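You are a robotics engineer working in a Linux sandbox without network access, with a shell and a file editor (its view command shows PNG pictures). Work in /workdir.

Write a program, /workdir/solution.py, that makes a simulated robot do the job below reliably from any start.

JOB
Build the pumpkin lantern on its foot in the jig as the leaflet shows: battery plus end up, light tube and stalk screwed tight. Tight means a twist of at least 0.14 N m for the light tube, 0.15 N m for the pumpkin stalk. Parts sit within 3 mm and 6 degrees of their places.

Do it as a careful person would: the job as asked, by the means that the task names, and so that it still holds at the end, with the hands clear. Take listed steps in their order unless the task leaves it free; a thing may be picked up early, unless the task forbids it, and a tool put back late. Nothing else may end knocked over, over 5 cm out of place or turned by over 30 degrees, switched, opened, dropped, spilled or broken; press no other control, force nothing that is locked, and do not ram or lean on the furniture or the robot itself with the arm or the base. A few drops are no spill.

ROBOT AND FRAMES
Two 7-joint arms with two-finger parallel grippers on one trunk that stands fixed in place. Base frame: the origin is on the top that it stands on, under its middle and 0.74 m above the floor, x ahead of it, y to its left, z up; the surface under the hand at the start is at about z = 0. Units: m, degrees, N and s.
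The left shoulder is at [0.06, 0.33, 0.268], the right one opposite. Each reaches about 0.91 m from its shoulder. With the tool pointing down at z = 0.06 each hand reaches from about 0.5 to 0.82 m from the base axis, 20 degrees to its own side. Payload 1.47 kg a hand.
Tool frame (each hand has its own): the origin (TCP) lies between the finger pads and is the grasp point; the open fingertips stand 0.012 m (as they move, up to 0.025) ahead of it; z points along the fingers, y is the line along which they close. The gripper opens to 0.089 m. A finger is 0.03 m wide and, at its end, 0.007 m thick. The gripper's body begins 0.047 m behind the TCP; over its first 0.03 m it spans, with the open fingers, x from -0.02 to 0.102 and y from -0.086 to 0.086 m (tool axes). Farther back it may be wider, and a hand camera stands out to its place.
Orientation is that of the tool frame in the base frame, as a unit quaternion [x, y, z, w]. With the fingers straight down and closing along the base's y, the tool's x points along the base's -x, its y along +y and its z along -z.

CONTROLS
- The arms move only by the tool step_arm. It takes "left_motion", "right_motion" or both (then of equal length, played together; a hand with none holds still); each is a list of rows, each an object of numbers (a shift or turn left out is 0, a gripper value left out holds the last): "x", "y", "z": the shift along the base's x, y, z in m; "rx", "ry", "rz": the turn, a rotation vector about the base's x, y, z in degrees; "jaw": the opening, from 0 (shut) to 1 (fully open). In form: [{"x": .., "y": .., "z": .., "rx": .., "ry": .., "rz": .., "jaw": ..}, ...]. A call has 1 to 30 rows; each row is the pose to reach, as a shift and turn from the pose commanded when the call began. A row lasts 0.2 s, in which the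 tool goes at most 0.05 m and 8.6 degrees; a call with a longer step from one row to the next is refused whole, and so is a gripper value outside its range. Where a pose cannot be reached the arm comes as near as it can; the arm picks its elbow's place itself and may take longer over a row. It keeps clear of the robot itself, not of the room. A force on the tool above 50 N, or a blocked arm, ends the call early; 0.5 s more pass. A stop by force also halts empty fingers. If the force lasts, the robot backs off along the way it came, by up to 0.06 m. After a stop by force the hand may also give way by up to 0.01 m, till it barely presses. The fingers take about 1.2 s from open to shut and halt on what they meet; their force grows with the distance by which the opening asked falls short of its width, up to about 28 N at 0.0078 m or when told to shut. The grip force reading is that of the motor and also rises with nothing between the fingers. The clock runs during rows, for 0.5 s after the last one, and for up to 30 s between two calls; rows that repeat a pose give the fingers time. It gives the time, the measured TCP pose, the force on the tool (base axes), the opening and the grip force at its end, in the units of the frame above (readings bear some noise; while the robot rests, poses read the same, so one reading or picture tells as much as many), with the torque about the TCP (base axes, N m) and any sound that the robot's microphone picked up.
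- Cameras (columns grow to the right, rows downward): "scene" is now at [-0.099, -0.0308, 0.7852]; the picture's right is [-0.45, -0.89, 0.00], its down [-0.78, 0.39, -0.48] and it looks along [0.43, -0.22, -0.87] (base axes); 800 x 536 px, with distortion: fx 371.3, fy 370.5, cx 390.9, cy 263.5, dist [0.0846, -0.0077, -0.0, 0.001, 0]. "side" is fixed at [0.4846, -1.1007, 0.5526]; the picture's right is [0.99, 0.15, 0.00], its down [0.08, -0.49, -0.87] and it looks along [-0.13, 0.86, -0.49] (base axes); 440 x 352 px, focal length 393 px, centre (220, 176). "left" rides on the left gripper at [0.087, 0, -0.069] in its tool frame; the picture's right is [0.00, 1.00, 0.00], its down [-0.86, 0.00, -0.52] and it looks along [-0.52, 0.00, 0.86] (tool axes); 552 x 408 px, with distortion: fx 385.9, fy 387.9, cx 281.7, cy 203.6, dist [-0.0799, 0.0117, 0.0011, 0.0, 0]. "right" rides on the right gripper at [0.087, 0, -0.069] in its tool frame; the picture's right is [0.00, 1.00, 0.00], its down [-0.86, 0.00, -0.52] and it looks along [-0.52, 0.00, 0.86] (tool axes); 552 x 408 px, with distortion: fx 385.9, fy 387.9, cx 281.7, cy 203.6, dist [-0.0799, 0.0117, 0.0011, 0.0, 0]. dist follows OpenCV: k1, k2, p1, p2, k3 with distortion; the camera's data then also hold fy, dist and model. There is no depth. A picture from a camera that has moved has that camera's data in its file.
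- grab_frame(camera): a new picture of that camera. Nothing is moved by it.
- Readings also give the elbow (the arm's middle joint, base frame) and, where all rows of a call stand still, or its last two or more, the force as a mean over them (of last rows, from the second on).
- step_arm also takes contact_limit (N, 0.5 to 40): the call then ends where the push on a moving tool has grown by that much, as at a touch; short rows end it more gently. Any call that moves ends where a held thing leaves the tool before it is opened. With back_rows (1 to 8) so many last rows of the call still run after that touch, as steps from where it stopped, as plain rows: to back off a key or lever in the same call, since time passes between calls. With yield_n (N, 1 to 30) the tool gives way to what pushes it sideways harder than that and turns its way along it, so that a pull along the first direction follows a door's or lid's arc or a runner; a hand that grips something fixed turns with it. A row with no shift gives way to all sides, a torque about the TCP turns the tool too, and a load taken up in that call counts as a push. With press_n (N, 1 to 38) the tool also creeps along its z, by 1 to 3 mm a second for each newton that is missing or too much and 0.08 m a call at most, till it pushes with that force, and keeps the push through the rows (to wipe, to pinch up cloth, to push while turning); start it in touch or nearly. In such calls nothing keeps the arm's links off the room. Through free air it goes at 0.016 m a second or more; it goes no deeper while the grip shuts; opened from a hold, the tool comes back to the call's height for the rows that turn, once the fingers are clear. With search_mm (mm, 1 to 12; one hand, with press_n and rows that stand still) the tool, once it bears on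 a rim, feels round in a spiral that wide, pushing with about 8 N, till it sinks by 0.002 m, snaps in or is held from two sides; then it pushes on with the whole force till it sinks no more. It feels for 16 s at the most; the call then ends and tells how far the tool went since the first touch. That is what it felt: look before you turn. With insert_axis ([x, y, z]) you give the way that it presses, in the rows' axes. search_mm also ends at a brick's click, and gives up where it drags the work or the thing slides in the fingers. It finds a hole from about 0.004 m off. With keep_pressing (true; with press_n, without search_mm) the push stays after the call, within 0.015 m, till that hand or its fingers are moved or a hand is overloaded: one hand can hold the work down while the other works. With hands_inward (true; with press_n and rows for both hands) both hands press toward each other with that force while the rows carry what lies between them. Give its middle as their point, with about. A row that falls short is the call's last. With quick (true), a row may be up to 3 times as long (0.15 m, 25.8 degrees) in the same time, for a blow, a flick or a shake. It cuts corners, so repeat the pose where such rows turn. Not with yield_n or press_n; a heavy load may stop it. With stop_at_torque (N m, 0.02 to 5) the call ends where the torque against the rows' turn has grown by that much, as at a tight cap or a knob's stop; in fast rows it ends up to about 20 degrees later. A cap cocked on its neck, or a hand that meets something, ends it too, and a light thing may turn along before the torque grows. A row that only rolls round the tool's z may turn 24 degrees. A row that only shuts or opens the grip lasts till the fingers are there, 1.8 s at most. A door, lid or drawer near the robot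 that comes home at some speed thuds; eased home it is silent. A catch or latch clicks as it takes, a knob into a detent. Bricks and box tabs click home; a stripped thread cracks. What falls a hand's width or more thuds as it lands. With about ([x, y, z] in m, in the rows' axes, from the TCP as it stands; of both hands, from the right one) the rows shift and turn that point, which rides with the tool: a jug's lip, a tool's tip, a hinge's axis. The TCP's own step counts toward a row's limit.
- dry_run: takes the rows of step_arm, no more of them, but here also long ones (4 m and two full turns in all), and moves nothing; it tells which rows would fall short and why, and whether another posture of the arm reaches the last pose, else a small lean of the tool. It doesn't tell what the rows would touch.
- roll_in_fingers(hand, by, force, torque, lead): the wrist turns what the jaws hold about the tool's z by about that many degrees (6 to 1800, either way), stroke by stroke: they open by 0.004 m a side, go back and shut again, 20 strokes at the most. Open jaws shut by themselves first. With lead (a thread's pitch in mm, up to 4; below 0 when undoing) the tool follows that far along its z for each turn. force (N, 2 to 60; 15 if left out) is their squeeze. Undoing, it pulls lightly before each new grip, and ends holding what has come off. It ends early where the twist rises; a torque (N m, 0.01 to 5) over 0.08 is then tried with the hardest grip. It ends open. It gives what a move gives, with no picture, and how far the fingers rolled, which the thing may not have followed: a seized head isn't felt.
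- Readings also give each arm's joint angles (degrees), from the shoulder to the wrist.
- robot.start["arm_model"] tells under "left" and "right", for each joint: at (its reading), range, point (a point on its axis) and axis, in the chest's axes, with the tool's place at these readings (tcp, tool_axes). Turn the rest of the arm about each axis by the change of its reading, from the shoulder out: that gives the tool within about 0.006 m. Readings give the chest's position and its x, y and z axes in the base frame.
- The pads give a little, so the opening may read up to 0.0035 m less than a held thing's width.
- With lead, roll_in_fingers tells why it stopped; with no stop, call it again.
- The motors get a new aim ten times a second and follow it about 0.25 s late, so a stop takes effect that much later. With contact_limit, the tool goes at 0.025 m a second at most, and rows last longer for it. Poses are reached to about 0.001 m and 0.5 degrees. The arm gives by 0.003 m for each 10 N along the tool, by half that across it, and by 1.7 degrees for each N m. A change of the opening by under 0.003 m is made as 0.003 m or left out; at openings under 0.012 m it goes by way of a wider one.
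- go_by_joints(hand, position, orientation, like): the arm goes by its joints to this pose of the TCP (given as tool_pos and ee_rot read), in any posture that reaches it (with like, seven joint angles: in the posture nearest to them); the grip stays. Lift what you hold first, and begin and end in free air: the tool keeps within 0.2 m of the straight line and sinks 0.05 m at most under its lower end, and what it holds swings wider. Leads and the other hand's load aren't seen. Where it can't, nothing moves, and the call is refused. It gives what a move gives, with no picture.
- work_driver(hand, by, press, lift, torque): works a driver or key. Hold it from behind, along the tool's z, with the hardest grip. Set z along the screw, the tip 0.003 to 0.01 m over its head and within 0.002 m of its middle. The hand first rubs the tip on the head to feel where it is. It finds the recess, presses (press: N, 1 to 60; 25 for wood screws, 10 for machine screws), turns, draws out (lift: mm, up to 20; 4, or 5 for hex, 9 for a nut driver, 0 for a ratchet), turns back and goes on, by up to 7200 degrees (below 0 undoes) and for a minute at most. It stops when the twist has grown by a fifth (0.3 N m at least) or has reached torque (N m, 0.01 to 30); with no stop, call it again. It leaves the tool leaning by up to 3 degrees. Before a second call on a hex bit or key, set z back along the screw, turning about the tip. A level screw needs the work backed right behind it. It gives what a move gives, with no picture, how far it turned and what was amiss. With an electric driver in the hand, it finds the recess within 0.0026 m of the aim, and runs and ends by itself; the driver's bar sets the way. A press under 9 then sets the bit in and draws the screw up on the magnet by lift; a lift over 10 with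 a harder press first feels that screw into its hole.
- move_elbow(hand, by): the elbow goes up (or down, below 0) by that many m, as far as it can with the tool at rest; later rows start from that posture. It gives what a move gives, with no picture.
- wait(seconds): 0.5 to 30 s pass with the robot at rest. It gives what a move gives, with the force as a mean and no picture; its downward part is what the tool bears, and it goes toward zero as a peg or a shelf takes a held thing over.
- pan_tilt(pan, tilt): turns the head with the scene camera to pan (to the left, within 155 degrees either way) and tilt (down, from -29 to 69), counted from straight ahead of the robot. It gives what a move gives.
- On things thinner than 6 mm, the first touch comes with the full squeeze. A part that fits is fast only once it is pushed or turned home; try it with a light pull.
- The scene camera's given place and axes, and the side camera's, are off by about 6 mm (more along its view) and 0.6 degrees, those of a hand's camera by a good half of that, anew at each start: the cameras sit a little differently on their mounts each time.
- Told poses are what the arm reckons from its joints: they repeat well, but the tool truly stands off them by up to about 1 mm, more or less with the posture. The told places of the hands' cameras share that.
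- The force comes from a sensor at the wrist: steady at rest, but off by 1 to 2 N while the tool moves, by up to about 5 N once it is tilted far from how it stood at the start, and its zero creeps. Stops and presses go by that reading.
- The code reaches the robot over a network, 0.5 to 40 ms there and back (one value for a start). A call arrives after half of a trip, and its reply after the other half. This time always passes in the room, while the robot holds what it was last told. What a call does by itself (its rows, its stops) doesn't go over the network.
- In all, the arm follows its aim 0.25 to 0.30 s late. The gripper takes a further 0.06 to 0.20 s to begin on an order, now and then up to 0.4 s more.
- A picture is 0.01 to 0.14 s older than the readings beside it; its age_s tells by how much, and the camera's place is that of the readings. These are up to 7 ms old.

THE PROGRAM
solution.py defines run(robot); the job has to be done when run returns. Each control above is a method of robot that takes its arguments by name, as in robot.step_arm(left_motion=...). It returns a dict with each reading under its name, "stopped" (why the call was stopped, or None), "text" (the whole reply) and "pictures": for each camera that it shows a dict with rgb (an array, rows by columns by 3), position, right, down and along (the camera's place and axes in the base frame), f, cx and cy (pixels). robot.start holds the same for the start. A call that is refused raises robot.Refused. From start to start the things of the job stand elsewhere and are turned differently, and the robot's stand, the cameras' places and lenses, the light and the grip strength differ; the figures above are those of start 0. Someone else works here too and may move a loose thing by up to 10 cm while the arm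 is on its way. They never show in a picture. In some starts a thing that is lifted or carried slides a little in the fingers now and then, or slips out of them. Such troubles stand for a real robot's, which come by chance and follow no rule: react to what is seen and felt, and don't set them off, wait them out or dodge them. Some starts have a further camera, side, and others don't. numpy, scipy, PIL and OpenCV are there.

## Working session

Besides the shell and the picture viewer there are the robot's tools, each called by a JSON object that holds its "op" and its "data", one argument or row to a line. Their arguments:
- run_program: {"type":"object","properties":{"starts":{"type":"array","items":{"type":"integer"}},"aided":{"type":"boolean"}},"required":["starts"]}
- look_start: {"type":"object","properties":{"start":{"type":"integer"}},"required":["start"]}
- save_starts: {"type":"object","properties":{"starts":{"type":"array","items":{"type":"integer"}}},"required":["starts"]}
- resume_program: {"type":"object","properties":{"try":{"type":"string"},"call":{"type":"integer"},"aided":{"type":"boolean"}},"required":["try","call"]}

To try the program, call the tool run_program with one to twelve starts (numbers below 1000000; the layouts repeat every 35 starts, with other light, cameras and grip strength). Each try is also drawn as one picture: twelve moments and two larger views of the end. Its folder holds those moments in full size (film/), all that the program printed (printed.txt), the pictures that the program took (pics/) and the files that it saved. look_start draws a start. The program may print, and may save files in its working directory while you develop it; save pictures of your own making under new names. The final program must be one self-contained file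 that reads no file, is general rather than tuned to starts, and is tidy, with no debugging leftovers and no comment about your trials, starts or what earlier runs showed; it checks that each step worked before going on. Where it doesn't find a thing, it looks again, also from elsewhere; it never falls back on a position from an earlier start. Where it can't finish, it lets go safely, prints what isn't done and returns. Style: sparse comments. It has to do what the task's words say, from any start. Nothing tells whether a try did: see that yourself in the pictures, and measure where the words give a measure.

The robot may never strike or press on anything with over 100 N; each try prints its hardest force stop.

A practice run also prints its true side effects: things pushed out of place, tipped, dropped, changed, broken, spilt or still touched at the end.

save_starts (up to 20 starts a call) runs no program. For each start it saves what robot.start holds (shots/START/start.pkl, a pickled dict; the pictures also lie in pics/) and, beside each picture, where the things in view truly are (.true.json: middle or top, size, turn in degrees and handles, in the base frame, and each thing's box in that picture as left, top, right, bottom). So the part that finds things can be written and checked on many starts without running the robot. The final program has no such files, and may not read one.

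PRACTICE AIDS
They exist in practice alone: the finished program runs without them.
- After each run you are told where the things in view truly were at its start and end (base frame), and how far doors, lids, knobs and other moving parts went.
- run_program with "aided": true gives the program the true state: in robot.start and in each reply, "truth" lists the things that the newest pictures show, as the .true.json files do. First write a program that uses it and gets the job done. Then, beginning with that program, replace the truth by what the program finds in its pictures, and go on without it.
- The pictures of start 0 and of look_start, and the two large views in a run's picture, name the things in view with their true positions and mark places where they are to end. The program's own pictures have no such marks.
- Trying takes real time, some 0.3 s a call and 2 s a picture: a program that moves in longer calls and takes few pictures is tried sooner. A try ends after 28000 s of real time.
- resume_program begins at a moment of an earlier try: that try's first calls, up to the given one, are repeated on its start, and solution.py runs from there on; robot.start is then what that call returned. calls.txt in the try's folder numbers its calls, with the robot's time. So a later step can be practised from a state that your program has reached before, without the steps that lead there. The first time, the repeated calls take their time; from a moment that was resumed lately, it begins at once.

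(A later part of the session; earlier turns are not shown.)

```bash
cd /workdir/dev; cat i_job.py
```

```text
from h_hands import *
#<<<


# ---------------------------------------------------------------- the lantern

ORDER = (BATTERY, TUBE, LOBE, CROWN, LEAF, STALK)
# The height of each part's origin over the foot's underside where it meets a rim, and where it sits.
MEETS = {BATTERY: 0.032, TUBE: 0.032, LOBE: 0.074, CROWN: 0.152, LEAF: 0.152, STALK: 0.152}
SITS = {BATTERY: 0.004, TUBE: 0.0185, LOBE: 0.06, CROWN: 0.107, LEAF: 0.1313, STALK: 0.1393}
# Pitch and length of each thread in mm, and the twist to tighten it with in N m.
THREADS = {TUBE: (2.0, 6.0, 0.21), STALK: (1.25, 7.1, 0.22)}
# The last twist in N m, how often it is to be felt, and the step in degrees by which it is reached.
FIRM = {TUBE: (0.26, 1, 0.6), STALK: (0.24, 3, 2.5)}
# The stalk takes the leaf along, so the leaf is put on this many degrees ahead and set straight at the end.
LEAF_LEAD = 27
BLADE = [Grasp([31, 0, -4], -EZ, side * EX, 32) for side in (1, -1)]


class Job(Hands):
    """Puts the parts on the foot in the leaflet's order."""

    ready, finished, unsure, failures = False, False, None, 0

    def placed(self, kind):
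        return [t for t in self.things if t.kind is kind and t.placed]

    def due(self):
        return [kind for kind in ORDER if len(self.placed(kind)) < kind.count]

    def places(self, hand, kind, flipped=False):
        """The poses in which the next part of this kind may sit."""
        foot = self.foot[hand] @ flat(0, 0, 0, SITS[kind])
        if kind is not LOBE:
            return [foot @ flat(0, 0, a) for a in ([LEAF_LEAD] if kind is LEAF else range(0, 360, 30))]
        slots = [foot @ flat(0, 0, a) @ frame(SLOT_RADIUS * EX, turn(EX, 180 * flipped)) for a in range(0, 360, 60)]
        return [T for T in slots if all(gap(T, t.pose)[0] > 0.015 for t in self.placed(LOBE))]

    def hover(self, hand):
        """Carries the part to free air over a place for it, and gives that place."""
        thing = self.held[hand]
        self.make_room(hand, self.foot[hand][:3, 3])
        near = self.space(hand, self.width(hand) + 0.006, None, ("foot", "wood"), margin=-0.001, floor=0.01)
        places = self.places(hand, thing.kind, thing.pose[2, 2] > 0)
        for _, i, q in self.ranked(hand, np.array(places) @ inv(thing.pose), near)[:30]:
            out = self.way_out(hand, places[i] @ inv(thing.pose), q, near, self.space(hand), [EZ])
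            if out and self.travel(hand, *out):
                return places[i]
        raise Trouble(f"the {thing.kind.name} cannot be brought to its place")

    def bring(self, hand):
        """Lowers the part to just over its place, and gives that place."""
        thing = self.held[hand]
        kind, place, assumed = thing.kind, self.hover(hand), thing.pose
        self.examine(hand)
        if not serves(thing):
            raise Trouble(f"the {kind.name} has slid in the {hand} hand")
        if gap(assumed, thing.pose)[0] > 0.006:
            place = self.hover(hand)
        held = self.tool(hand) @ thing.pose
        if kind not in (LOBE, LEAF):
            place = place @ flat(0, 0, bearing(place[:3, :3].T @ held[:3, 0]))
        goal = place @ inv(thing.pose)
        self.line(hand, shifted(goal, (held[2, 3] - place[2, 3]) * EZ))
        if self.line(hand, shifted(goal, (MEETS[kind] - SITS[kind] + 0.006) * EZ), 0.005, contact_limit=5)["stopped"]:
            self.say(hand, "early", place)  # DBG
            raise Trouble(f"the {kind.name} met something above its place")
        return place

    def insert(self, hand, place):
        """Lowers the part till it sits or meets its thread, and feels for the way where it bears on a rim."""
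        kind = self.held[hand].kind
        goal = shifted(place @ inv(self.held[hand].pose), THREADS.get(kind, (0, 0))[1] / 1000 * EZ)
        rim = MEETS[kind] - SITS[kind]
        for k in range(9 if kind is LOBE else 4):
            if k > 1 and kind is LOBE and self.tool(hand)[2, 3] - goal[2, 3] > rim / 2:
                aside = 0.001 * np.sqrt(k - 1) * heading(137.5 * k)
                self.line(hand, shifted(goal, aside + (rim + 0.002) * EZ), 0.003)
            elif k % 2 and kind is not LOBE:
                self.call("step_arm", **{hand + "_motion": [{"z": 0}] * 5}, press_n=8, search_mm=3 + k, insert_axis=[0, 0, -1])
                self.say(hand, "felt", place)  # DBG
            deep = frame([*self.tool(hand)[:2, 3], goal[2, 3] - 0.008], goal[:3, :3])
            reply = self.line(hand, deep, 0.004, contact_limit=10 if kind is LOBE and k < 2 else 7)
            self.say(hand, "down", place)  # DBG
            short = self.tool(hand)[2, 3] - goal[2, 3]
            if not reply["stopped"] and self.force(hand)[2] < 3:
                raise Trouble(f"the {kind.name} met nothing at its place")
            if short < 0.003 or kind is TUBE and k == 1 and short < rim:
                return
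        raise Trouble(f"the {kind.name} does not go into its place")

    def say(self, hand, what, place=None):  # DBG
        base = self.foot[hand] if place is None else place  # DBG
        p = (inv(base) @ self.tool(hand) @ (self.held[hand].pose if self.held[hand] else np.eye(4)))[:3, 3]  # DBG
        extra = [l[:110] for l in self.state["text"].split("\n") if not l.startswith(("left", "right", "chest", "head", "t:", "stopped", "truth"))]  # DBG
        log(what, hand, p * 1000, "F", self.force(hand), "M", np.array(self.state[hand + "_moment"]), self.width(hand), bool(self.state["stopped"]), extra)  # DBG

    def roll(self, hand, kind, degrees, firmness=1.0):
        """Turns a threaded part by up to so many degrees, below 0 to undo it; gives why it stopped before."""
        pitch, _, torque = THREADS[kind]
        sense, left = int(np.sign(degrees)), abs(degrees)
        while left > 30:
            reply = self.call("roll_in_fingers", hand=hand, by=sense * min(1800, left), force=20,
                              torque=firmness * torque, lead=sense * pitch)
            self.say(hand, "roll")  # DBG
            if reply["stopped"]:
                return reply["stopped"]
            left -= max(abs(reply["fingers rolled"]), 180)
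        return ""

    def tighten(self, hand, thing):
        """Gives a part its last degrees slowly, since a fast stop springs back; tells whether it is tight."""
        def spin(degrees, rows):
            self.call("step_arm", **{hand + "_motion": [{"rz": degrees * min(k / (rows - 2), 1)} for k in range(1, rows + 1)]})
            return self.state[hand + "_moment"][2]

        firm, times, step = FIRM[thing.kind]
        self.jaw(hand, thing.grasp.width + 0.014)
        wrist = np.degrees(self.joints(hand)[6]) * self.arms[hand].spin[6] @ self.arms[hand].rest[:3, 2]
        zero, twists = spin(np.clip(wrist - 70, 0, 100), 14), []
        self.jaw(hand, 0)
        while len(twists) * step < 85 and sum(t > firm for t in twists) < times:
            twists.append(spin(-step, 3) - zero)
            log("tighten", twists[-1], 0, self.yaws(len(twists) - 1))  # DBG
        self.jaw(hand, thing.grasp.width + 0.012)
        return max(twists) > THREADS[thing.kind][2] - 0.04

    def yaws(self, k=0):  # DBG
        if k % 5: return ""  # DBG
        truth = self.robot.grab_frame(camera="scene").get("truth") if "truth" in self.robot.start else None  # DBG
        return {t["name"][-5:]: t["yaw"] for t in truth or [] if t["name"][-4:] in ("leaf", "foot", "tube", "talk", "rown")}  # DBG

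    def feel_top(self, hand, top):
        """By how much the shut fingertips find the top of the lantern higher than this point."""
        R = self.tool(hand)[:3, :3]
        goal = frame(top + finger_reach(0) * EZ, axes(-EZ, R[:, 0]))
        self.line(hand, shifted(self.tool(hand), (goal[2, 3] + 0.016 - self.tool(hand)[2, 3]) * EZ), 0.015)
        self.jaw(hand, 0)
        self.line(hand, shifted(goal, -0.005 * EZ), 0.004, contact_limit=3)
        return self.tool(hand)[2, 3] - goal[2, 3]

    def screw(self, hand, place):
        """Screws the part tight and feels that it is down; else takes it off again."""
        thing = self.held[hand]
        kind, here = thing.kind, self.tool(hand)
        pitch, length, _ = THREADS[kind]
        degrees = 360 * int(length / pitch + 3)
        start = here @ thing.pose
        coaxial = frame([*start[:2, 3], start[2, 3] + thing.grasp.pose[2, 3]], axes(-EZ, here[:3, 0]))
        self.held[hand] = None
        if gap(here, coaxial)[0] > 0.002 or gap(here, coaxial)[1] > 2:
            log("recentre", gap(here, coaxial))  # DBG
            self.jaw(hand, thing.grasp.width + 0.008)
            self.line(hand, coaxial, 0.002)
        thing.pose, thing.placed = place, True
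        self.things.append(thing)
        self.unsure = f"the {kind.name} is caught on its thread"
        tight = "rose to the torque" in self.roll(hand, kind, degrees) and self.tighten(hand, thing)
        grip = self.tool(hand)
        proud = self.feel_top(hand, apply(place, kind.shape.vertices[:, 2].max() * EZ))
        log("proud", proud * 1000, tight)  # DBG
        self.line(hand, shifted(self.tool(hand), 0.01 * EZ))
        if tight and abs(proud) < 0.0025:
            self.unsure = None
            return
        if proud > -0.004:
            self.jaw(hand, thing.grasp.width + 0.012)
            self.line(hand, grip, 0.005, contact_limit=6)
            if "come off" not in self.roll(hand, kind, -degrees - 720, 2.0):
                raise Trouble(self.unsure)
            thing.pose, thing.placed, self.held[hand] = inv(coaxial) @ start, False, thing
        self.things.remove(thing)
        self.unsure = None
        raise Trouble(f"the {kind.name} did not screw down")

    def review(self, hand):
        """Looks at the lantern, and strikes off the parts that do not show in their places."""
        parts = [t for t in self.things if t.placed]
        top = apply(self.foot[hand], 0.6 * max(SITS[t.kind] for t in parts) * EZ)
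        tree = {t: cKDTree(np.vstack([apply(u.pose, u.kind.points) for u in parts if u is not t] + [self.solids["foot"]])) for t in parts}
        out, doubtful = bearing(top - self.arms[hand].shoulder), [t for t in parts if t.kind not in THREADS]
        for azimuth in (0, 120, 240):
            pic = self.view(hand, top, [(d, out + azimuth + a, s, abs(a) / 60 + abs(s - 20) / 20 + 5 * d)
                                        for d in (0.26, 0.32) for a in range(-180, 180, 30) for s in (12, 20, 30)])
            if pic is None:
                break
            shares = {t: self.showing(pic, t, tree[t]) for t in doubtful}
            log("yaws", [(t["name"][-5:], t["yaw"]) for t in self.truth or [] if t["name"][-4:] in ("leaf", "foot", "tube")], round(bearing(self.foot[hand][:3, 0]), 1))  # DBG
            log("review", [(t.kind.name, round(float(s), 2)) for t, s in shares.items()])  # DBG
            doubtful = [t for t in doubtful if shares[t] < 0.6]
            if not doubtful:
                return
        if pic:
            self.things = [t for t in self.things if t not in doubtful]
            raise Trouble("not in its place: " + ", ".join(t.kind.name for t in doubtful))

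    @staticmethod
    def showing(pic, thing, others):
        """The share of a part's visible surface that has its colour; 1 if it is covered."""
        kind = thing.kind
        points, normals = apply(thing.pose, kind.points), kind.normals @ thing.pose[:3, :3].T
        toward, px = unit(pic.pose[:3, 3] - points), pic.project(points)
        sight = points + np.arange(0.002, 0.12, 0.003)[:, None, None] * toward
        clear = (((normals * toward).sum(1) > 0.25) & (others.query(sight, distance_upper_bound=0.005)[0].min(0) > 0.0035)
                 & pic.inside(px) & (sample(pic.hidden, px) == 0))
        right = np.concatenate([sample(soft(pic, name), px)[which & clear] for name, which in kind.colours(kind.points)])
        return right.mean() if len(right) > 8 else 1.0

    @staticmethod
    def sighted(kind, pics, place):
        """The part as the pictures show it near this place, where a leaf may point any way."""
        if kind is LEAF:
            poses = [place @ flat(0, 0, a) for a in range(0, 360, 2)]
            blades = np.array([apply(T, kind.points[kind.points[:, 0] > 0.018]) for T in poses])
            place = poses[sum(sample(soft(pic, "lime"), pic.project(blades)).sum(1) for pic in pics).argmax()]
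        return fit(kind, pics, place, place, np.array([0.002, 0.002, 0.002, 0.03, 0.03, 0.1 if kind.symmetry else 1e-4]))

    def fell_in(self, kind, spot):
        """Looks whether a part that was lost at this spot has dropped into its place, and gives the hand that saw it there."""
        hand = self.by_shoulder(spot)[0]
        top = apply(self.foot[hand], (SITS[kind] + 0.03 * (kind is BATTERY)) * EZ)
        if kind in THREADS or kind is not self.due()[0] or np.linalg.norm((spot - top)[:2]) > 0.08:
            return None
        pics = [self.inspect(hand, top, bearing(top - spot))]
        pics.append(self.inspect(hand, top, bearing(pics[0].pose[:3, 2])))
        for place in self.places(hand, kind)[:6 if kind is LOBE else 1]:
            seen = self.sighted(kind, pics, place)
            log("fell", kind.name, f"q{seen.quality:.2f} s{seen.shown:.2f}", (seen.pose - place)[:3, 3] * 1000, angle(seen.pose[:3, 2], EZ), self.versus(seen))  # DBG
            if seen.quality > 0.55 and seen.shown > 0.25 and gap(seen.pose, place)[0] < 0.003 and angle(seen.pose[:3, 2], EZ) < 4:
                seen.placed = True
                self.things = [t for t in self.things if t.kind is not kind or np.linalg.norm(t.centre() - seen.centre()) > 0.03]
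                self.things.append(seen)
                self.lost = None
                return hand
        return None

    def leaf_yaw(self, hand):
        """Looks at the leaf, and gives the degrees by which it points off the foot's x axis."""
        leaf, = self.placed(LEAF)
        place = self.foot[hand] @ flat(0, 0, 0, SITS[LEAF])
        for k in range(5):
            pic = self.view(hand, apply(leaf.pose, 0.02 * EX), [
                (d, bearing(leaf.pose[:3, 0]) + a, s, abs(abs(a) - 180) / 90 + s / 20 + 10 * d + self.rng.uniform(0, k))
                for d in (0.2, 0.25, 0.31) for a in range(-180, 180, 30) for s in (8, 18, 30)])
            if pic:
                self.screen(pic, [t for t in self.things if t.kind is not STALK])
                seen = self.sighted(LEAF, [pic], place)
                yaw = bearing(place[:3, :3].T @ seen.pose[:3, 0])
                log("leaf", f"q{seen.quality:.2f} s{seen.shown:.2f} yaw {yaw:.1f}", (seen.pose - place)[:3, 3] * 1000, self.yaws(), round(bearing(self.foot[hand][:3, 0]), 1))  # DBG
                if seen.quality > 0.4:
                    leaf.pose = place @ flat(0, 0, yaw)
                    return yaw
        raise Trouble("the leaf is not seen on the lantern")

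    def grip_blade(self, hand, leaf):
        tools = [leaf.pose @ grasp.pose for grasp in BLADE]
        self.jaw(hand, 0.046)
        near = self.space(hand, 0.046, None, self.placed(LEAF) + self.placed(STALK), margin=0.0, floor=0.01)
        for _, i, q in self.ranked(hand, tools, near)[:10]:
            out = self.way_out(hand, tools[i], q, near, self.space(hand), [EZ])
            if out and self.travel(hand, *out):
                self.close_in(hand, tools[i], 4)
                return self.grip(hand, BLADE[i])
        raise Trouble(f"the {hand} hand cannot get to the leaf")

    def turn_leaf(self, hand, wanted):
        """Turns the leaf by its blade to point so many degrees off the foot's x axis, and gives what it shows then.

        Under the stalk it is only turned clockwise, which cannot undo a thread."""
        leaf, = self.placed(LEAF)
        self.make_room(hand, leaf.centre())
        for _ in range(7):
            yaw = self.leaf_yaw(hand)
            by = float(np.clip(wrap(wanted - yaw), -45, 45))
            if abs(by) < 2.5 or by > 0 and self.placed(STALK):
                return yaw
            self.grip_blade(hand, leaf)
            rows = int(abs(by) / 3) + 1
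            self.call("step_arm", **{hand + "_motion": [{"rz": by * min((k + 1) / rows, 1)} for k in range(rows + 2)]},
                      about=(leaf.pose - self.tool(hand))[:3, 3].tolist(), contact_limit=7)
            self.say(hand, "turned")  # DBG
            self.jaw(hand, 0.046)
            leaf.pose = leaf.pose @ flat(0, 0, by)
            self.withdraw(hand, self.placed(LEAF) + self.placed(STALK), back=False)
        raise Trouble("the leaf does not turn")

    def lead_leaf(self, hand):
        if not self.attempt(self.turn_leaf, hand, LEAF_LEAD):
            self.recover()

    def finish(self):
        hand = self.by_distance(self.foot["left"][:3, 3])[self.failures % 2]
        yaw = self.turn_leaf(hand, 0.5)
        self.review(hand)
        self.finished, self.unsure = True, f"the leaf points {yaw:.0f} degrees off" if abs(yaw) > 6 else None

    def add(self, kind):
        hand = self.lost and self.fell_in(*self.lost)
        if not hand:
            hand = self.fetch(kind)
            if kind is STALK and self.failures:
                self.lead_leaf(OTHER[hand])
            place = self.bring(hand)
            self.insert(hand, place)
            if kind in THREADS:
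                self.screw(hand, place)
            else:
                thing = self.let_go(hand, 0.006)
                thing.pose, thing.placed = place, True
            self.withdraw(hand, self.placed(kind), back=False)
        if kind is LEAF:
            self.lead_leaf(hand)
        if kind is TUBE:
            self.remeasure_foot()
        elif kind not in self.due() and kind is not STALK:
            self.review(hand)

    def recover(self):
        """Brings both hands back into free air."""
        for hand in sorted(HANDS, key=lambda h: self.held[h] is not None):
            if not self.held[hand] and self.state[hand + "_gripper_force"] > 5:
                self.jaw(hand, self.width(hand) + 0.012)
            if self.held[hand]:
                self.held[hand].misses += 1
            self.withdraw(hand, back=not self.held[hand])

    def prepare(self):
        self.settle()
        self.survey(lambda: all(sum(t.quality > k.least + 0.15 for t in self.loose(k)) >= k.count for k in KINDS), (5, 22))
        self.floor, self.ready = 0.075, True

    def build(self):
        while not self.finished and not self.unsure and self.failures < 20:
            left = sum(not t.placed for t in self.things)  # DBG
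            log("=== add", [k.name for k in self.due()[:1]], left)  # DBG
            self.snapshot(None, None, True)  # DBG
            step = [self.prepare] if not self.ready else [self.add, self.due()[0]] if self.due() else [self.finish]
            if self.attempt(*step):
                self.failures = 0
            else:
                self.failures += 1
                self.attempt(self.recover)
        for hand in HANDS:
            if self.held[hand]:
                self.attempt(self.put_down, hand)
            self.attempt(self.make_room, OTHER[hand], self.foot.get(hand, frame(0.35 * EX))[:3, 3])
        undone = [self.unsure] * bool(self.unsure) + [f"the {kind.name} is not on" for kind in self.due()]
        undone += ["the leaf is not set straight"] * (not self.finished)
        print("Not done: " + "; ".join(undone) if undone else "The lantern is built.")


def run(robot):
    Job(robot).build()
```

```bash
cd /workdir/dev; cat h_hands.py
```

```text
from g_scene import *
#<<<


# ---------------------------------------------------------------- grasps

class Grasp:
    """A tool pose in a part's frame. With a final grasp the part can be assembled."""

    def __init__(self, tips, z, x, width, cost=0.0, final=False):
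        R = axes(np.asarray(z, float), np.asarray(x, float))
        self.pose = frame(np.asarray(tips) / 1000 - finger_reach(width / 1000) * R[:, 2], R)
        self.width, self.cost, self.final = width / 1000, cost, final


def round_grasps(width, ways):
    """Grasps all round a part's z axis: (tilt off the axis, x and z of the fingertips' middle, cost, final)."""
    out = []
    for tilt, x, z, cost, final in ways:
        for yaw in range(0, 360, 20):
            R = turn(EZ, yaw)
            lean = R @ turn(EY, -tilt)
            out.append(Grasp(R @ [x, 0, z], -lean[:, 2], lean[:, 0], width, cost, final))
    return out


def leaning(tilts, reach, z, final):
    """Ways of gripping with the lower corner of the fingers at this height, so far past the axis."""
    return [(t, np.sign(t) * (15 * np.cos(np.radians(t)) - reach), z + 15 * np.sin(np.radians(abs(t))), 1.0, final)
            for t in tilts]


def lying(tilts, reach, z, cost=6.0):
    """Ways of gripping a part on its side, with no corner of the fingers farther than this past the axis."""
    return [(t, np.sign(t) * (reach - 15 * abs(np.cos(np.radians(t)))), z, cost, False) for t in tilts]


def end_grasps(length, reach):
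    """Grasps of a round part by its two ends, with a corner of the fingers."""
    return [Grasp(reach * heading(a) + (15 - reach) * heading(a + corner) + length / 2 * EZ, heading(a), heading(a + side), length, 7.0)
            for a in range(0, 360, 20) for corner in (90, -90) for side in (90, -90)]


def lobe_grasps():
    out = []
    for end in (1, -1):
        out.append(Grasp([6, 0, 44.6 * end], -end * EZ, -EX, 12, final=True))
        for face, tilt in ((1, 0), (1, 20), (1, 40), (1, -12), (-1, 0), (-1, 20)):
            z = turn(EY, end * face * tilt) @ (face * EX)
            inward = np.cross(z, EY) * -end * face
            corner = np.array([face * (9 if face > 0 else 2.5), 0, (45 + max(-tilt, 0) / 8) * end])
            if tilt > 0:
                corner += [0, 0, -end * 1.0]
            for camera in (1, -1):
                out.append(Grasp(corner - 15 * inward, z, camera * inward, 12, 0.3 - 0.3 * camera + abs(tilt) / 100))
        for side in (1, -1):
            for tilt in (0, 25, -25):
                z = turn(EX, tilt) @ (side * EY)
                out.append(Grasp(24 * EX + 7 * z, z, end * EZ, 19.5, 1.5 + abs(tilt) / 6))
        out.append(Grasp([33, 0, 0], EX, end * EZ, 60, 4.0))
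    return out


GRASPS = {
    BATTERY: (round_grasps(14, [(0, 0, 34, 0, True), (90, 5, 10, 0, False), (-90, -5, 10, 0.5, False), (180, 0, 16, 0, False)]
                           + leaning((20, 40, 55, -20, -35), 6, 30, True) + lying((55, 72, 108, 125, -60, -120), 5.3, 20)
                           + lying((90, -90), 4.5, 44) + lying((90, -90), 4.5, 4))
              + end_grasps(50.5, 4.2)),
    TUBE: (round_grasps(32, [(0, 0, 72, 0, True), (90, 9, 42, 0, False), (-90, -9, 42, 0.3, False), (90, 9, 25, 1, False),
                             (-90, -9, 25, 1, False), (120, 4, 38, 1, False), (-120, -4, 38, 1, False), (60, 4, 30, 1, False),
                             (-60, -4, 30, 1, False), (90, 9, 80, 3, False), (-90, -9, 80, 3, False)]
                        + leaning((35, 55, -35), 8, 65, False) + lying((90, -90), 4.5, 45) + lying((45, 135), 14, 55))
           + round_grasps(7.8, [(90, 4, 119, 9, False), (-90, -4, 119, 9, False)])),
    LOBE: lobe_grasps(),
    CROWN: (round_grasps(26, [(0, 0, 15.7, 0, True)] + leaning((20, 40, -20, -35), 5, 15.7, True))
            + [Grasp(40.4 * heading(a) + 7.5 * EZ, EZ, heading(a + side), 7.5) for a in range(0, 360, 20) for side in (90, -90)]),
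    LEAF: (round_grasps(22, [(0, 0, 3, 0, True)] + leaning((20, 40, -20, -35), 4, 2.8, True))
           + [Grasp(corner + 15 * np.sign(t) * turn(EY, 8 + t) @ EX, turn(EY, 8 + t) @ EZ, side * EX, 32, abs(t) / 10)
              for t, corner in ((0, [35.5, 0, 3.1]), (20, [25, 0, 4.6]), (35, [26, 0, 4.5]), (-20, [31, 0, 3.8]), (-35, [30, 0, 3.9]))
              for side in (1, -1)]),
    STALK: (round_grasps(23, [(0, 0, 13, 0, True)] + leaning((20, -20), 11, 10, False) + lying((45, -40, 65, 90), 9.5, 19, 1.0)
                         + [(135, 0, 11, 6, False), (-135, 0, 11, 6, False)] + lying((115, -65, -90, -115), 9, 18))
            + end_grasps(32, 7))}


UPWARD = [EZ] + [EZ + 0.5 * heading(a) for a in range(0, 360, 60)]


def backed(T, distance):
    return shifted(T, -distance * T[:3, 2])


def partners(thing):
    """The final grasps that a second hand can take of this held part, the roomiest first."""
    first = inv(thing.pose)
    points = np.vstack([apply(backed(first, d), hand_points(thing.grasp.width + 0.012, 0.008)) for d in (0, 0.02)])
    found = []
    for other in GRASPS[thing.kind]:
        if other.final and not other.cost:
            boxes = hand_boxes(other.width + 0.014)
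            room = min(box_distance(apply(inv(backed(other.pose, d)), points), boxes).min() for d in (0, 0.03))
            aside = abs(other.pose[:3, 1] @ first[:3, 1])
            if room > 0.004:
                found.append((min(room, 0.008) + 0.01 * aside, other))
    return [other for _, other in sorted(found, key=lambda f: -f[0])[:2]]


def restings(thing):
    """The poses in which a held part can be set down, the best first. From a small lean it falls upright."""
    kind, found = thing.kind, []
    spins = [flat(0, 0, a) for a in range(0, 360, 360 if kind.symmetry == 360 else 5)] + [frame(R=turn(EX, 180))] * (kind is LOBE)
    tipping = np.degrees(np.arctan2(kind.shape.vertices[0, 0], kind.centre[2]))
    for rest in kind.rests:
        upright = rest[2, 2] > 0.99
        rest = min((rest @ S for S in spins), key=lambda T: (T @ inv(thing.pose))[2, 2])
        along = (rest @ inv(thing.pose))[:3, 2]
        lean = max(angle(along, -EZ) - 63, 0)
        rest = frame(R=turn(np.cross(along, -EZ), lean)) @ rest
        found.append((0 if upright and lean < 0.72 * tipping else angle(along, -EZ) + 1,
                      shifted(rest, -apply(rest, kind.shape.vertices)[:, 2].min() * EZ)))
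    return [rest for _, rest in sorted(found, key=lambda f: f[0])]


def serves(thing):
    """Whether the part is held so that it can be assembled."""
    slid = thing.pose @ thing.grasp.pose
    return thing.grasp.final and np.linalg.norm(slid[:3, 3]) < 0.009 and angle(slid[:3, 2], EZ) < 12 and thing.misses < 3


# ---------------------------------------------------------------- handling

class Hands(Scene):
    """Picks parts up, hands them over and puts them down."""

    tried = ()

    def way_out(self, hand, T, q, near, wide, ways):
        """A straight way from T to free air: its end and the joints there, or None."""
        steps = np.arange(0, 0.241, 0.01)
        for way in ways:
            tools = np.array([shifted(T, d * unit(way)) for d in steps])
            free = np.flatnonzero((wide.hand_slack(tools) >= 0.002) & (steps > 0.015))
            if not len(free):
                continue
            tools = tools[:free[0] + 1]
            room = near.hand_slack(tools)
            if room.min() < min(room[0], 0) - 0.002:
                continue
            joints, good = self.arms[hand].solve(tools, np.tile(q, (len(tools), 1)))
            if good.all() and np.abs(np.diff(joints, axis=0)).max() < 0.15 and wide.slack(joints[-1])[0] >= -0.005:
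                return tools[-1], joints[-1]
        return None

    def withdraw(self, hand, skip=(), back=True):
        """Takes the hand straight out into free air, along its own axis or upward."""
        T, q = self.tool(hand), self.joints(hand)
        wide = self.space(hand)
        if wide.slack(q)[0] >= 0:
            return
        near = self.space(hand, load=None, skip=skip, margin=0.002, floor=0.001)
        ways = [-T[:3, 2], EZ - T[:3, 2], EZ][::1 if back else -1]
        first = shifted(T, 0.035 * ways[0])
        out = self.way_out(hand, T, q, near, wide, ways)
        later = out or self.way_out(hand, first, q, near, wide, UPWARD)
        for goal in [out[0]] if out else [first, later[0] if later else shifted(first, 0.03 * EZ)]:
            reply = self.line(hand, goal, 0.015)
            if reply["stopped"]:
                raise Trouble(f"the {hand} hand stopped on its way out: {reply['stopped']}")

    def plan_pick(self, thing, hands):
        """The cheapest (hand, grasp, its tool pose, opening, pose in free air, joints there) from which the work can go on."""
        kind, pose, options = thing.kind, thing.pose, []
        if kind.symmetry < 360:
            pose = pose @ flat(0, 0, bearing(pose[2, :3]))
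        grasps = [g for g in GRASPS[kind] if (pose @ g.pose)[2, 2] < -0.45]
        idle = {hand: self.asides(OTHER[hand], thing.centre())[0] for hand in hands}
        for hand in hands:
            for spare, extra in ((0.014, 0), (0.007, 2)):
                for width in {g.width for g in grasps}:
                    group = [g for g in grasps if g.width == width]
                    tools = np.array([pose @ g.pose for g in group])
                    costs = np.array([extra + g.cost * (2 if thing.grasp else 1) + 1.5 * (not g.final) + (angle(T[:3, 2], -EZ) / 35) ** 2
                                      + 3 * sum(h == hand and gap(T, U)[0] < 0.02 and gap(T, U)[1] < 30 for h, U in self.tried)
                                      for g, T in zip(group, tools)])
                    near = self.space(hand, width + spare, None, (thing,), idle[hand], margin=thing.berth, floor=0.0005)
                    costs += 60 * np.maximum(0.01 - near.near_hand(tools, near.points, np.zeros(len(near.points))), 0)
                    options += [(cost, hand, group[i], width + spare, q, near) for cost, i, q in self.ranked(hand, tools, near, costs)]
                if sum(o[1] == hand for o in options) > 30:
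                    break
        options.sort(key=lambda o: o[0] + 3 * np.linalg.norm(thing.centre() - self.arms[o[1]].shoulder))
        wide = {(hand, opening): self.space(hand, opening, None, other=idle[hand]) for hand, opening in {(o[1], o[3]) for o in options}}
        for _, hand, grasp, opening, q, near in options[:40]:
            T = pose @ grasp.pose
            if near.hand_slack([backed(T, d) for d in (0.012, 0.024, 0.035)]).min() >= -0.001:
                out = self.way_out(hand, backed(T, 0.035), q, near, wide[hand, opening], [-T[:3, 2]] + UPWARD)
                if out:
                    return (hand, grasp, T, opening, *out)
        return None

    def close_in(self, hand, goal, limit=8):
        """The last stretch to a grasp, ending at a touch."""
        reply = self.line(hand, goal, 0.005, contact_limit=limit)
        if reply["stopped"] and gap(self.tool(hand), goal)[0] > 0.0025:
            raise Trouble(f"the {hand} hand met something: {reply['stopped']}")

    def grip(self, hand, grasp):
        got, width = self.jaw(hand, 0), grasp.width
        log("grip", hand, got, self.state[hand + "_gripper_force"])  # DBG
        if not width - 0.0055 < got < width + (0.003 if grasp.final else 0.005):
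            self.jaw(hand, max(got, width) + 0.01)
            raise Trouble(f"the {hand} hand closed to {got * 1000:.0f} mm, not {width * 1000:.0f} mm")

    def hold(self, hand, thing, pose, grasp, goal):
        """Notes that this hand, sent to the goal, has gripped the part at this pose; the pads centre it."""
        to_tool = inv(self.tool(hand))
        thing.pose, thing.grasp = shifted(to_tool @ pose, -(to_tool @ goal)[1, 3] * EY), grasp
        thing.misses, thing.berth, self.tried, self.held[hand] = 0, 0.003, [], thing

    def pick(self, thing, plan):
        """Looks at a loose part, picks it up and gives the hand."""
        kind = thing.kind
        hand = plan[0] if plan else self.by_shoulder(thing.centre())[thing.misses // 2 % 2]
        thing.misses += 1
        pics = [self.inspect(hand, thing.centre(), bearing(-plan[2][:3, 0]) if plan else 100 * thing.misses)]
        for _ in range(3):
            if thing not in self.things:
                self.lost = (kind, thing.centre()) if len(pics) > 1 else None
                raise Trouble(f"the {kind.name} is not where it was")
            plan = self.plan_pick(thing, [hand])
            if plan is None and len(pics) == 1:
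                pics.append(self.inspect(hand, thing.centre(), bearing(pics[0].pose[:3, 2])))
                self.observe(pics[::-1])
                continue
            if plan is None or self.cover(thing) and thing.misses < 3:
                break
            _, grasp, planned, opening, above, q = plan
            self.tried = [*self.tried, (hand, planned)]
            self.make_room(hand, thing.centre())
            self.jaw(hand, opening)
            if not self.travel(hand, above, q):
                continue
            if self.line(hand, backed(planned, 0.035))["stopped"]:
                raise Trouble(f"the {hand} hand met something over the {kind.name}")
            pics = [self.picture(hand), pics[0]]
            self.observe(pics)
            LOG.append(("pick", self.state["t"], kind, [bare(p) for p in pics], thing.pose, None, None, None))  # DBG
            if thing in self.things:
                goal = self.nearest_grasp(thing, grasp, planned)
                distance, degrees = gap(goal, planned)
                near = self.space(hand, opening, None, (thing,), margin=0.001, floor=0)
                log("pick", kind.name, hand, f"q{thing.quality:.2f} d{distance * 1000:.1f} a{degrees:.1f} tilt{angle(goal[:3, 2], -EZ):.0f} w{grasp.width}", grasp.final, thing.centre(), near.hand_slack([goal, backed(goal, 0.015)]) * 1000, self.versus(thing))  # DBG
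                if distance < 0.012 and degrees < 15 and near.hand_slack([goal, backed(goal, 0.015)]).min() >= 0:
                    self.line(hand, backed(goal, 0.025))
                    self.in_vain.append((kind, thing.pose))
                    thing.berth = min(thing.berth + 0.002, 0.007)
                    self.close_in(hand, goal)
                    self.things.remove(thing)
                    self.lost = kind, thing.centre()
                    self.grip(hand, grasp)
                    self.in_vain, self.lost = [], None
                    self.hold(hand, thing, thing.pose, grasp, goal)
                    self.withdraw(hand, back=False)
                    return hand
            self.withdraw(hand)
        if plan is None and thing.misses > 1 and not self.plan_pick(thing, HANDS):
            self.nudge(thing)
        raise Trouble(f"no way was found to grip the {kind.name}")

    def nearest_grasp(self, thing, grasp, planned):
        """The grasp on the part as it is seen now, with the part's frame turned so that it is nearest to the plan."""
        wanted = planned @ inv(grasp.pose)
< truncated lines 272-303 >
...ss, pads, sigma)
            seen = other if other.quality > seen.quality + 0.03 else seen
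        d = inv(pads) @ seen.pose @ inv(tool @ thing.pose) @ pads  # DBG
        LOG.append(("held", self.state["t"], kind, [bare(p) for p in pics], seen.pose, pads, tool @ thing.pose, sigma))  # DBG
        log("held", kind.name, holder, [p.hand[0] for p in pics], f"q{seen.quality:.2f} s{seen.shown:.2f}", d[:3, 3] * 1000, np.degrees(rotvec(d[:3, :3])), self.versus(seen))  # DBG
        return seen

    def side_view(self, hand):
        """The other hand's picture of what this hand holds, if it can get one."""
        thing = self.held[hand]
        centre = apply(self.tool(hand), thing.centre())
        across, leaflet = bearing(self.tool(hand)[:3, 1]), bearing(self.leaflet[:3, 3] - centre)
        pic = self.view(OTHER[hand], centre, [
            (d, across + a, s, abs(wrap(a, 180)) / 25 + abs(s - 65) / 20 + 8 * d + 2 * (abs(wrap(across + a - leaflet)) < 45)
             + self.rng.uniform(0, 2 * thing.misses))
            for d in (0.24, 0.3, 0.37) for a in range(0, 360, 20) for s in (45, 60, 75)])
        self.make_room(hand, centre)
        return [pic] if pic else []

    def examine(self, hand):
        """Measures how the part lies in the hand, in doubt with both cameras."""
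        thing, seen = self.held[hand], None
        if thing.kind is not TUBE:
            seen = self.measure([self.picture(hand)], hand)
            slide, swing = gap(self.tool(hand) @ thing.pose, seen.pose)
            seen = seen if slide < 0.008 and swing < 8 and seen.quality > 0.5 else None
        if seen is None or seen.quality < 0.65 or thing.misses:
            pics = self.side_view(hand)
            both = self.measure([self.picture(hand)] + pics, hand)
            seen = both if both.quality > 0.4 else seen
        if seen is None:
            raise Trouble(f"the {thing.kind.name} is not seen in the {hand} hand")
        thing.pose = inv(self.tool(hand)) @ seen.pose

    def plan_handover(self, giver):
        """The giver's pose and joints, the taker's grasp, and its pose and joints in free air."""
        taker, thing = OTHER[giver], self.held[giver]
        across = np.sign(self.arms[taker].shoulder[1]) * 90
        foot = self.foot[giver][:3, 3]
        spots = np.array([(x, y, z) for x in (0.2, 0.28, 0.36, 0.44) for y in np.arange(-0.24, 0.25, 0.08) for z in (0.14, 0.2)])
        spot_costs = 6 * spots[:, 2] + 25 * np.maximum(0.22 - np.linalg.norm((spots - foot)[:, :2], axis=1), 0) + 2 * abs(spots[:, 1])
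        gives, takes, costs, grasps = [], [], [], []
        for grasp in partners(thing):
            second = thing.pose @ grasp.pose
            lateral = unit(EZ - second[:3, 2])
            down = -EX if second[2, 2] < -0.9 else EZ
            local = frame(apply(thing.pose, thing.kind.centre), axes(lateral, down))
            for azimuth, lean, pitch in np.stack(np.meshgrid([-40, -20, 0, 20, 40], [0, 30, 55], [-25, 0, 25]), -1).reshape(-1, 3):
                R = turn(EZ, azimuth) @ turn(EY, -lean) @ turn(EX, pitch) @ axes(heading(across), -EZ)
                for spot, cost in zip(spots, spot_costs):
                    gives.append(frame(spot, R) @ inv(local))
                    takes.append(backed(gives[-1] @ second, 0.09))
                    costs.append(cost + (abs(azimuth) + lean + abs(pitch)) / 80)
                    grasps.append(grasp)
        if not gives:
            return None
        order = np.argsort(costs + self.rng.uniform(0, 2, len(costs)))
        mine = self.space(giver, other=self.folded(taker))
        theirs = self.space(taker, 0.05, None, ("held",), self.folded(giver))
        gives, takes, costs = np.array(gives), np.array(takes), np.array(costs)
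        for chunk in np.split(order, range(150, len(order), 150)):
            chunk = chunk[(mine.hand_slack(gives[chunk]) >= 0) & (theirs.hand_slack(takes[chunk]) >= 0)]
            best = [{i: (cost, q) for cost, i, q in self.ranked(hand, tools[chunk], space)[::-1]} if len(chunk) else {}
                    for hand, tools, space in ((giver, gives, mine), (taker, takes, theirs))]
            for i in sorted(set(best[0]) & set(best[1]), key=lambda i: costs[chunk[i]] + best[0][i][0] + best[1][i][0])[:6]:
                k, grasp = chunk[i], grasps[chunk[i]]
                tools = np.array([backed(takes[k], -d) for d in np.linspace(0, 0.09, 4)])
                q, good = self.arms[taker].solve(tools, np.tile(best[1][i][1], (4, 1)))
                near = self.space(taker, grasp.width + 0.014, None, ("held",), (best[0][i][1], gives[k], self.width(giver)), margin=0.002)
                if good.all() and np.abs(q[0] - q[-1]).max() < 0.6 and near.slack(q).min() >= 0:
                    return gives[k], best[0][i][1], grasp, takes[k], q[0]
        return None

    def hand_over(self, giver):
        """Passes the part to the other hand, which takes it with a final grasp; False if there is no way."""
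        taker, thing = OTHER[giver], self.held[giver]
        plan = self.plan_handover(giver)
        if plan is None:
            return False
        if not self.travel(giver, *plan[:2]):
            self.make_room(giver, plan[0][:3, 3])
            if not self.travel(giver, *plan[:2]):
                return False
        grasp, wait, q = plan[2:]
        self.jaw(taker, grasp.width + 0.014)
        if not self.travel(taker, wait, q, self.space(taker, margin=0.012)):
            return False
        for _ in range(2):
            seen = self.measure([self.picture(taker), self.picture(giver)], giver)
            if seen.quality < 0.4:
                raise Trouble(f"the {thing.kind.name} is not seen in the {giver} hand")
            slid = gap(self.tool(giver) @ thing.pose, seen.pose)
            if slid[0] > 0.012 or slid[1] > 10:
                thing.pose = inv(self.tool(giver)) @ seen.pose
                raise Trouble(f"the {thing.kind.name} has slid in the {giver} hand")
            goal = self.nearest_grasp(seen, grasp, wait)
            if self.line(taker, backed(goal, 0.025))["stopped"]:
                raise Trouble("the hands met")
            if seen.quality > 0.7:
                break
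        self.close_in(taker, goal, 5)
        self.grip(taker, grasp)
        log("forces", self.force(giver), self.force(taker))  # DBG
        self.jaw(giver, thing.grasp.width + 0.012)
        self.held[giver] = None
        self.hold(taker, thing, seen.pose, grasp, goal)
        self.line(giver, backed(self.tool(giver), 0.06))
        return True

    def awkwardness(self, spots, room):
        """How hard it would be to grip a part at these spots, which leave so much room round it."""
        reach = self.reach(spots)
        return (40 * np.maximum(0.07 - room, 0) + 30 * np.maximum(0.33 - reach, 0) + 10 * np.maximum(reach - 0.5, 0)
                + 20 * np.maximum(0.22 - spots[:, 0], 0) + self.rng.uniform(0, 0.3, len(spots)))

    def free_spots(self, hand):
        """Spots for the part in this hand, the best first, and their costs."""
        spots = apply(self.leaflet, [(x, y, 0) for x in np.arange(-0.42, 0.43, 0.03) for y in np.arange(-0.54, -0.13, 0.03)])
        room = self.space(hand).tree.query(spots + 0.02 * EZ)[0] - self.held[hand].kind.radius
        foot, shoulder, tool = (np.linalg.norm((spots - p)[:, :2], axis=1)
                                for p in (self.foot[hand][:3, 3], self.arms[hand].shoulder, self.tool(hand)[:3, 3]))
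        costs = self.awkwardness(spots, room) + 20 * np.maximum(0.2 - foot, 0) + 10 * np.maximum(shoulder - 0.55, 0) + 2 * tool
        best = []
        for i in np.argsort(costs):
            if room[i] > 0.015 and len(best) < 14 and all(np.linalg.norm(spots[i] - spots[k]) > 0.05 for k in best):
                best.append(i)
        return spots[best], costs[best]

    def put_down(self, hand):
        """Sets the part down on a free spot, in the best way of resting that this grasp allows."""
        thing = self.held[hand]
        spots, costs = self.free_spots(hand)
        self.make_room(hand, spots[0])
        near = self.space(hand, self.width(hand) + 0.012, None, margin=0.01, floor=0.0005)
        for rest in restings(thing):
            poses = [flat(*spot[:2], yaw) @ rest for spot in spots for yaw in range(0, 360, 45)]
            for _, i, q in self.ranked(hand, np.array(poses) @ inv(thing.pose), near, np.repeat(costs, 8))[:8]:
                out = self.way_out(hand, poses[i] @ inv(thing.pose), q, near, self.space(hand), [EZ])
                if out and self.travel(hand, *out):
                    self.attempt(self.examine, hand)
                    goal = poses[i] @ inv(thing.pose)
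                    self.line(hand, shifted(goal, (out[0][2, 3] - goal[2, 3]) * EZ))
                    self.line(hand, shifted(goal, -0.006 * EZ), 0.005, contact_limit=2.5)
                    self.let_go(hand)
                    self.withdraw(hand, (thing,))
                    return True
        return False

    def pushes(self, thing, near):
        """Tool poses with the shut fingertips just behind a part, the shift that pushes it clear, and a cost for each."""
        points, centre = apply(thing.pose, thing.kind.points), thing.centre()
        least = min(near.tree.query(points)[0].min(), 0.004) - 0.0025
        tips = box_corners(near.boxes[:2]).reshape(-1, 3)
        leans = [(0, 0)] + [(lean, azimuth) for lean in (25, 45) for azimuth in range(0, 360, 45)]
        for way in map(heading, range(0, 360, 20)):
            clear = [near.tree.query(points + s * way)[0].min() >= least for s in np.arange(0.01, 0.071, 0.01)]
            length = 0.01 * (clear + [False]).index(False)
            if length > 0.025:
                spot = (centre + length * way)[None]
                cost = self.awkwardness(spot, near.tree.query(spot)[0] - thing.kind.radius)[0]
                cost += 4 * sum(angle(way, before) < 35 for before in thing.pushed)
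                for lean, azimuth in leans:
                    for side in (1, -1):
                        R = turn(heading(azimuth), lean) @ axes(-EZ, side * np.cross(EZ, way))
                        low = tips @ R[2]
                        middle = R @ (finger_reach(0) * EZ + tips[low < low.min() + 0.004].mean(0) * [1, 1, 0])
                        T = frame([*(centre - middle)[:2], 0.002 - low.min()], R)
                        tools = np.array([shifted(T, -d * way) for d in np.arange(0, 0.1, 0.005)])
                        free = np.flatnonzero(near.near_hand(tools, points, np.zeros(len(points))) < 0.006)
                        if len(free) and free[-1] < len(tools) - 1:
                            yield tools[free[-1] + 1], (length + 0.007) * way, cost + lean / 60

    def nudge(self, thing):
        """Pushes a part that cannot be gripped toward open room."""
        options = []
        for hand in HANDS:
            idle = self.asides(OTHER[hand], thing.centre())[0]
            near = self.space(hand, 0, None, (thing,), idle, margin=0.003, floor=0.001)
            pushes = list(self.pushes(thing, near))
            spaces = near, self.space(hand, 0, None, other=idle, margin=0.002, floor=0.001), self.space(hand, 0, None, other=idle)
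            if pushes:
                options += [(cost, hand, *pushes[i][:2], q, spaces)
                            for cost, i, q in self.ranked(hand, [p[0] for p in pushes], near, [p[2] for p in pushes])]
        for _, hand, T, shift, q, (near, close, wide) in sorted(options, key=lambda o: o[0])[:60]:
            joints, good = self.arms[hand].solve(np.array([shifted(T, s * shift) for s in np.linspace(0, 1, 6)]), np.tile(q, (6, 1)))
            out = good.all() and near.slack(joints).min() >= 0 and self.way_out(hand, T, q, close, wide, [-T[:3, 2]] + UPWARD)
            if out:
                self.make_room(hand, thing.centre())
                self.jaw(hand, 0)
                if self.travel(hand, *out):
                    log("nudge", hand, thing.centre(), shift, angle(T[:3, 2], -EZ))  # DBG
                    thing.pushed, thing.berth = thing.pushed + [shift], 0.003
                    self.line(hand, blend(T, out[0], 0.03 / max(gap(T, out[0])[0], 0.03)))
                    self.close_in(hand, T, 4)
                    self.line(hand, shifted(T, shift), 0.0025, contact_limit=4)
                    thing.pose = shifted(thing.pose, self.tool(hand)[:3, 3] - T[:3, 3] - 0.007 * unit(shift))
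                    self.line(hand, shifted(self.tool(hand), -0.008 * unit(shift)))
                    self.withdraw(hand, (thing,))
                    return

    def let_go(self, hand, spare=0.012):
        thing, self.held[hand] = self.held[hand], None
        thing.pose = self.tool(hand) @ thing.pose
        self.things.append(thing)
        self.jaw(hand, thing.grasp.width + spare)
        return thing

    def neighbours(self, thing):
        """The loose parts round this one, the nearest first."""
        tree = cKDTree(apply(thing.pose, thing.kind.points))
        rooms = {t: tree.query(apply(t.pose, t.kind.points))[0].min() for t in self.things if t is not thing and not t.placed}
        return [t for t in sorted(rooms, key=rooms.get) if rooms[t] < 0.04]

    def cover(self, thing):
        """A loose part that lies on this one, or None."""
        mine = apply(thing.pose, thing.kind.points)
        for other in self.neighbours(thing):
            theirs = apply(other.pose, other.kind.points)
            distance, i = cKDTree(mine[:, :2]).query(theirs[:, :2])
            over = distance < 0.002
            if over.sum() > 12 and (theirs[over, 2] - mine[i[over], 2]).mean() > 0.005:
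                return other
        return None

    def choose(self, kind):
        """The part to pick up next and a plan for it: one of this kind, or else one that is in its way."""
        foot = self.foot["left"][:3, 3]
        wanted = sorted(self.loose(kind), key=lambda t: np.linalg.norm(t.centre() - foot) + 0.3 * t.misses - 0.5 * t.quality)
        free = [t for t in wanted if not self.cover(t)]
        for thing in free + [u for t in wanted if t.misses for u in self.neighbours(t) if not self.cover(u)] + wanted:
            plan = self.plan_pick(thing, HANDS)
            if plan:
                return thing, plan
        return min(wanted, key=lambda t: t.misses), None

    def fetch(self, kind):
        """Gets a part of this kind into a hand with a final grasp, and gives that hand."""
        for _ in range(5):
            hand = next((h for h in HANDS if self.held[h]), None)
            if hand is None:
                self.find(kind)
                hand = self.pick(*self.choose(kind))
            if self.held[hand].kind is kind:
                if serves(self.held[hand]):
                    return hand
                if self.hand_over(hand):
                    return OTHER[hand]
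            if not self.put_down(hand):
                break
        raise Trouble(f"the {kind.name} could not be taken in a way that serves")
```

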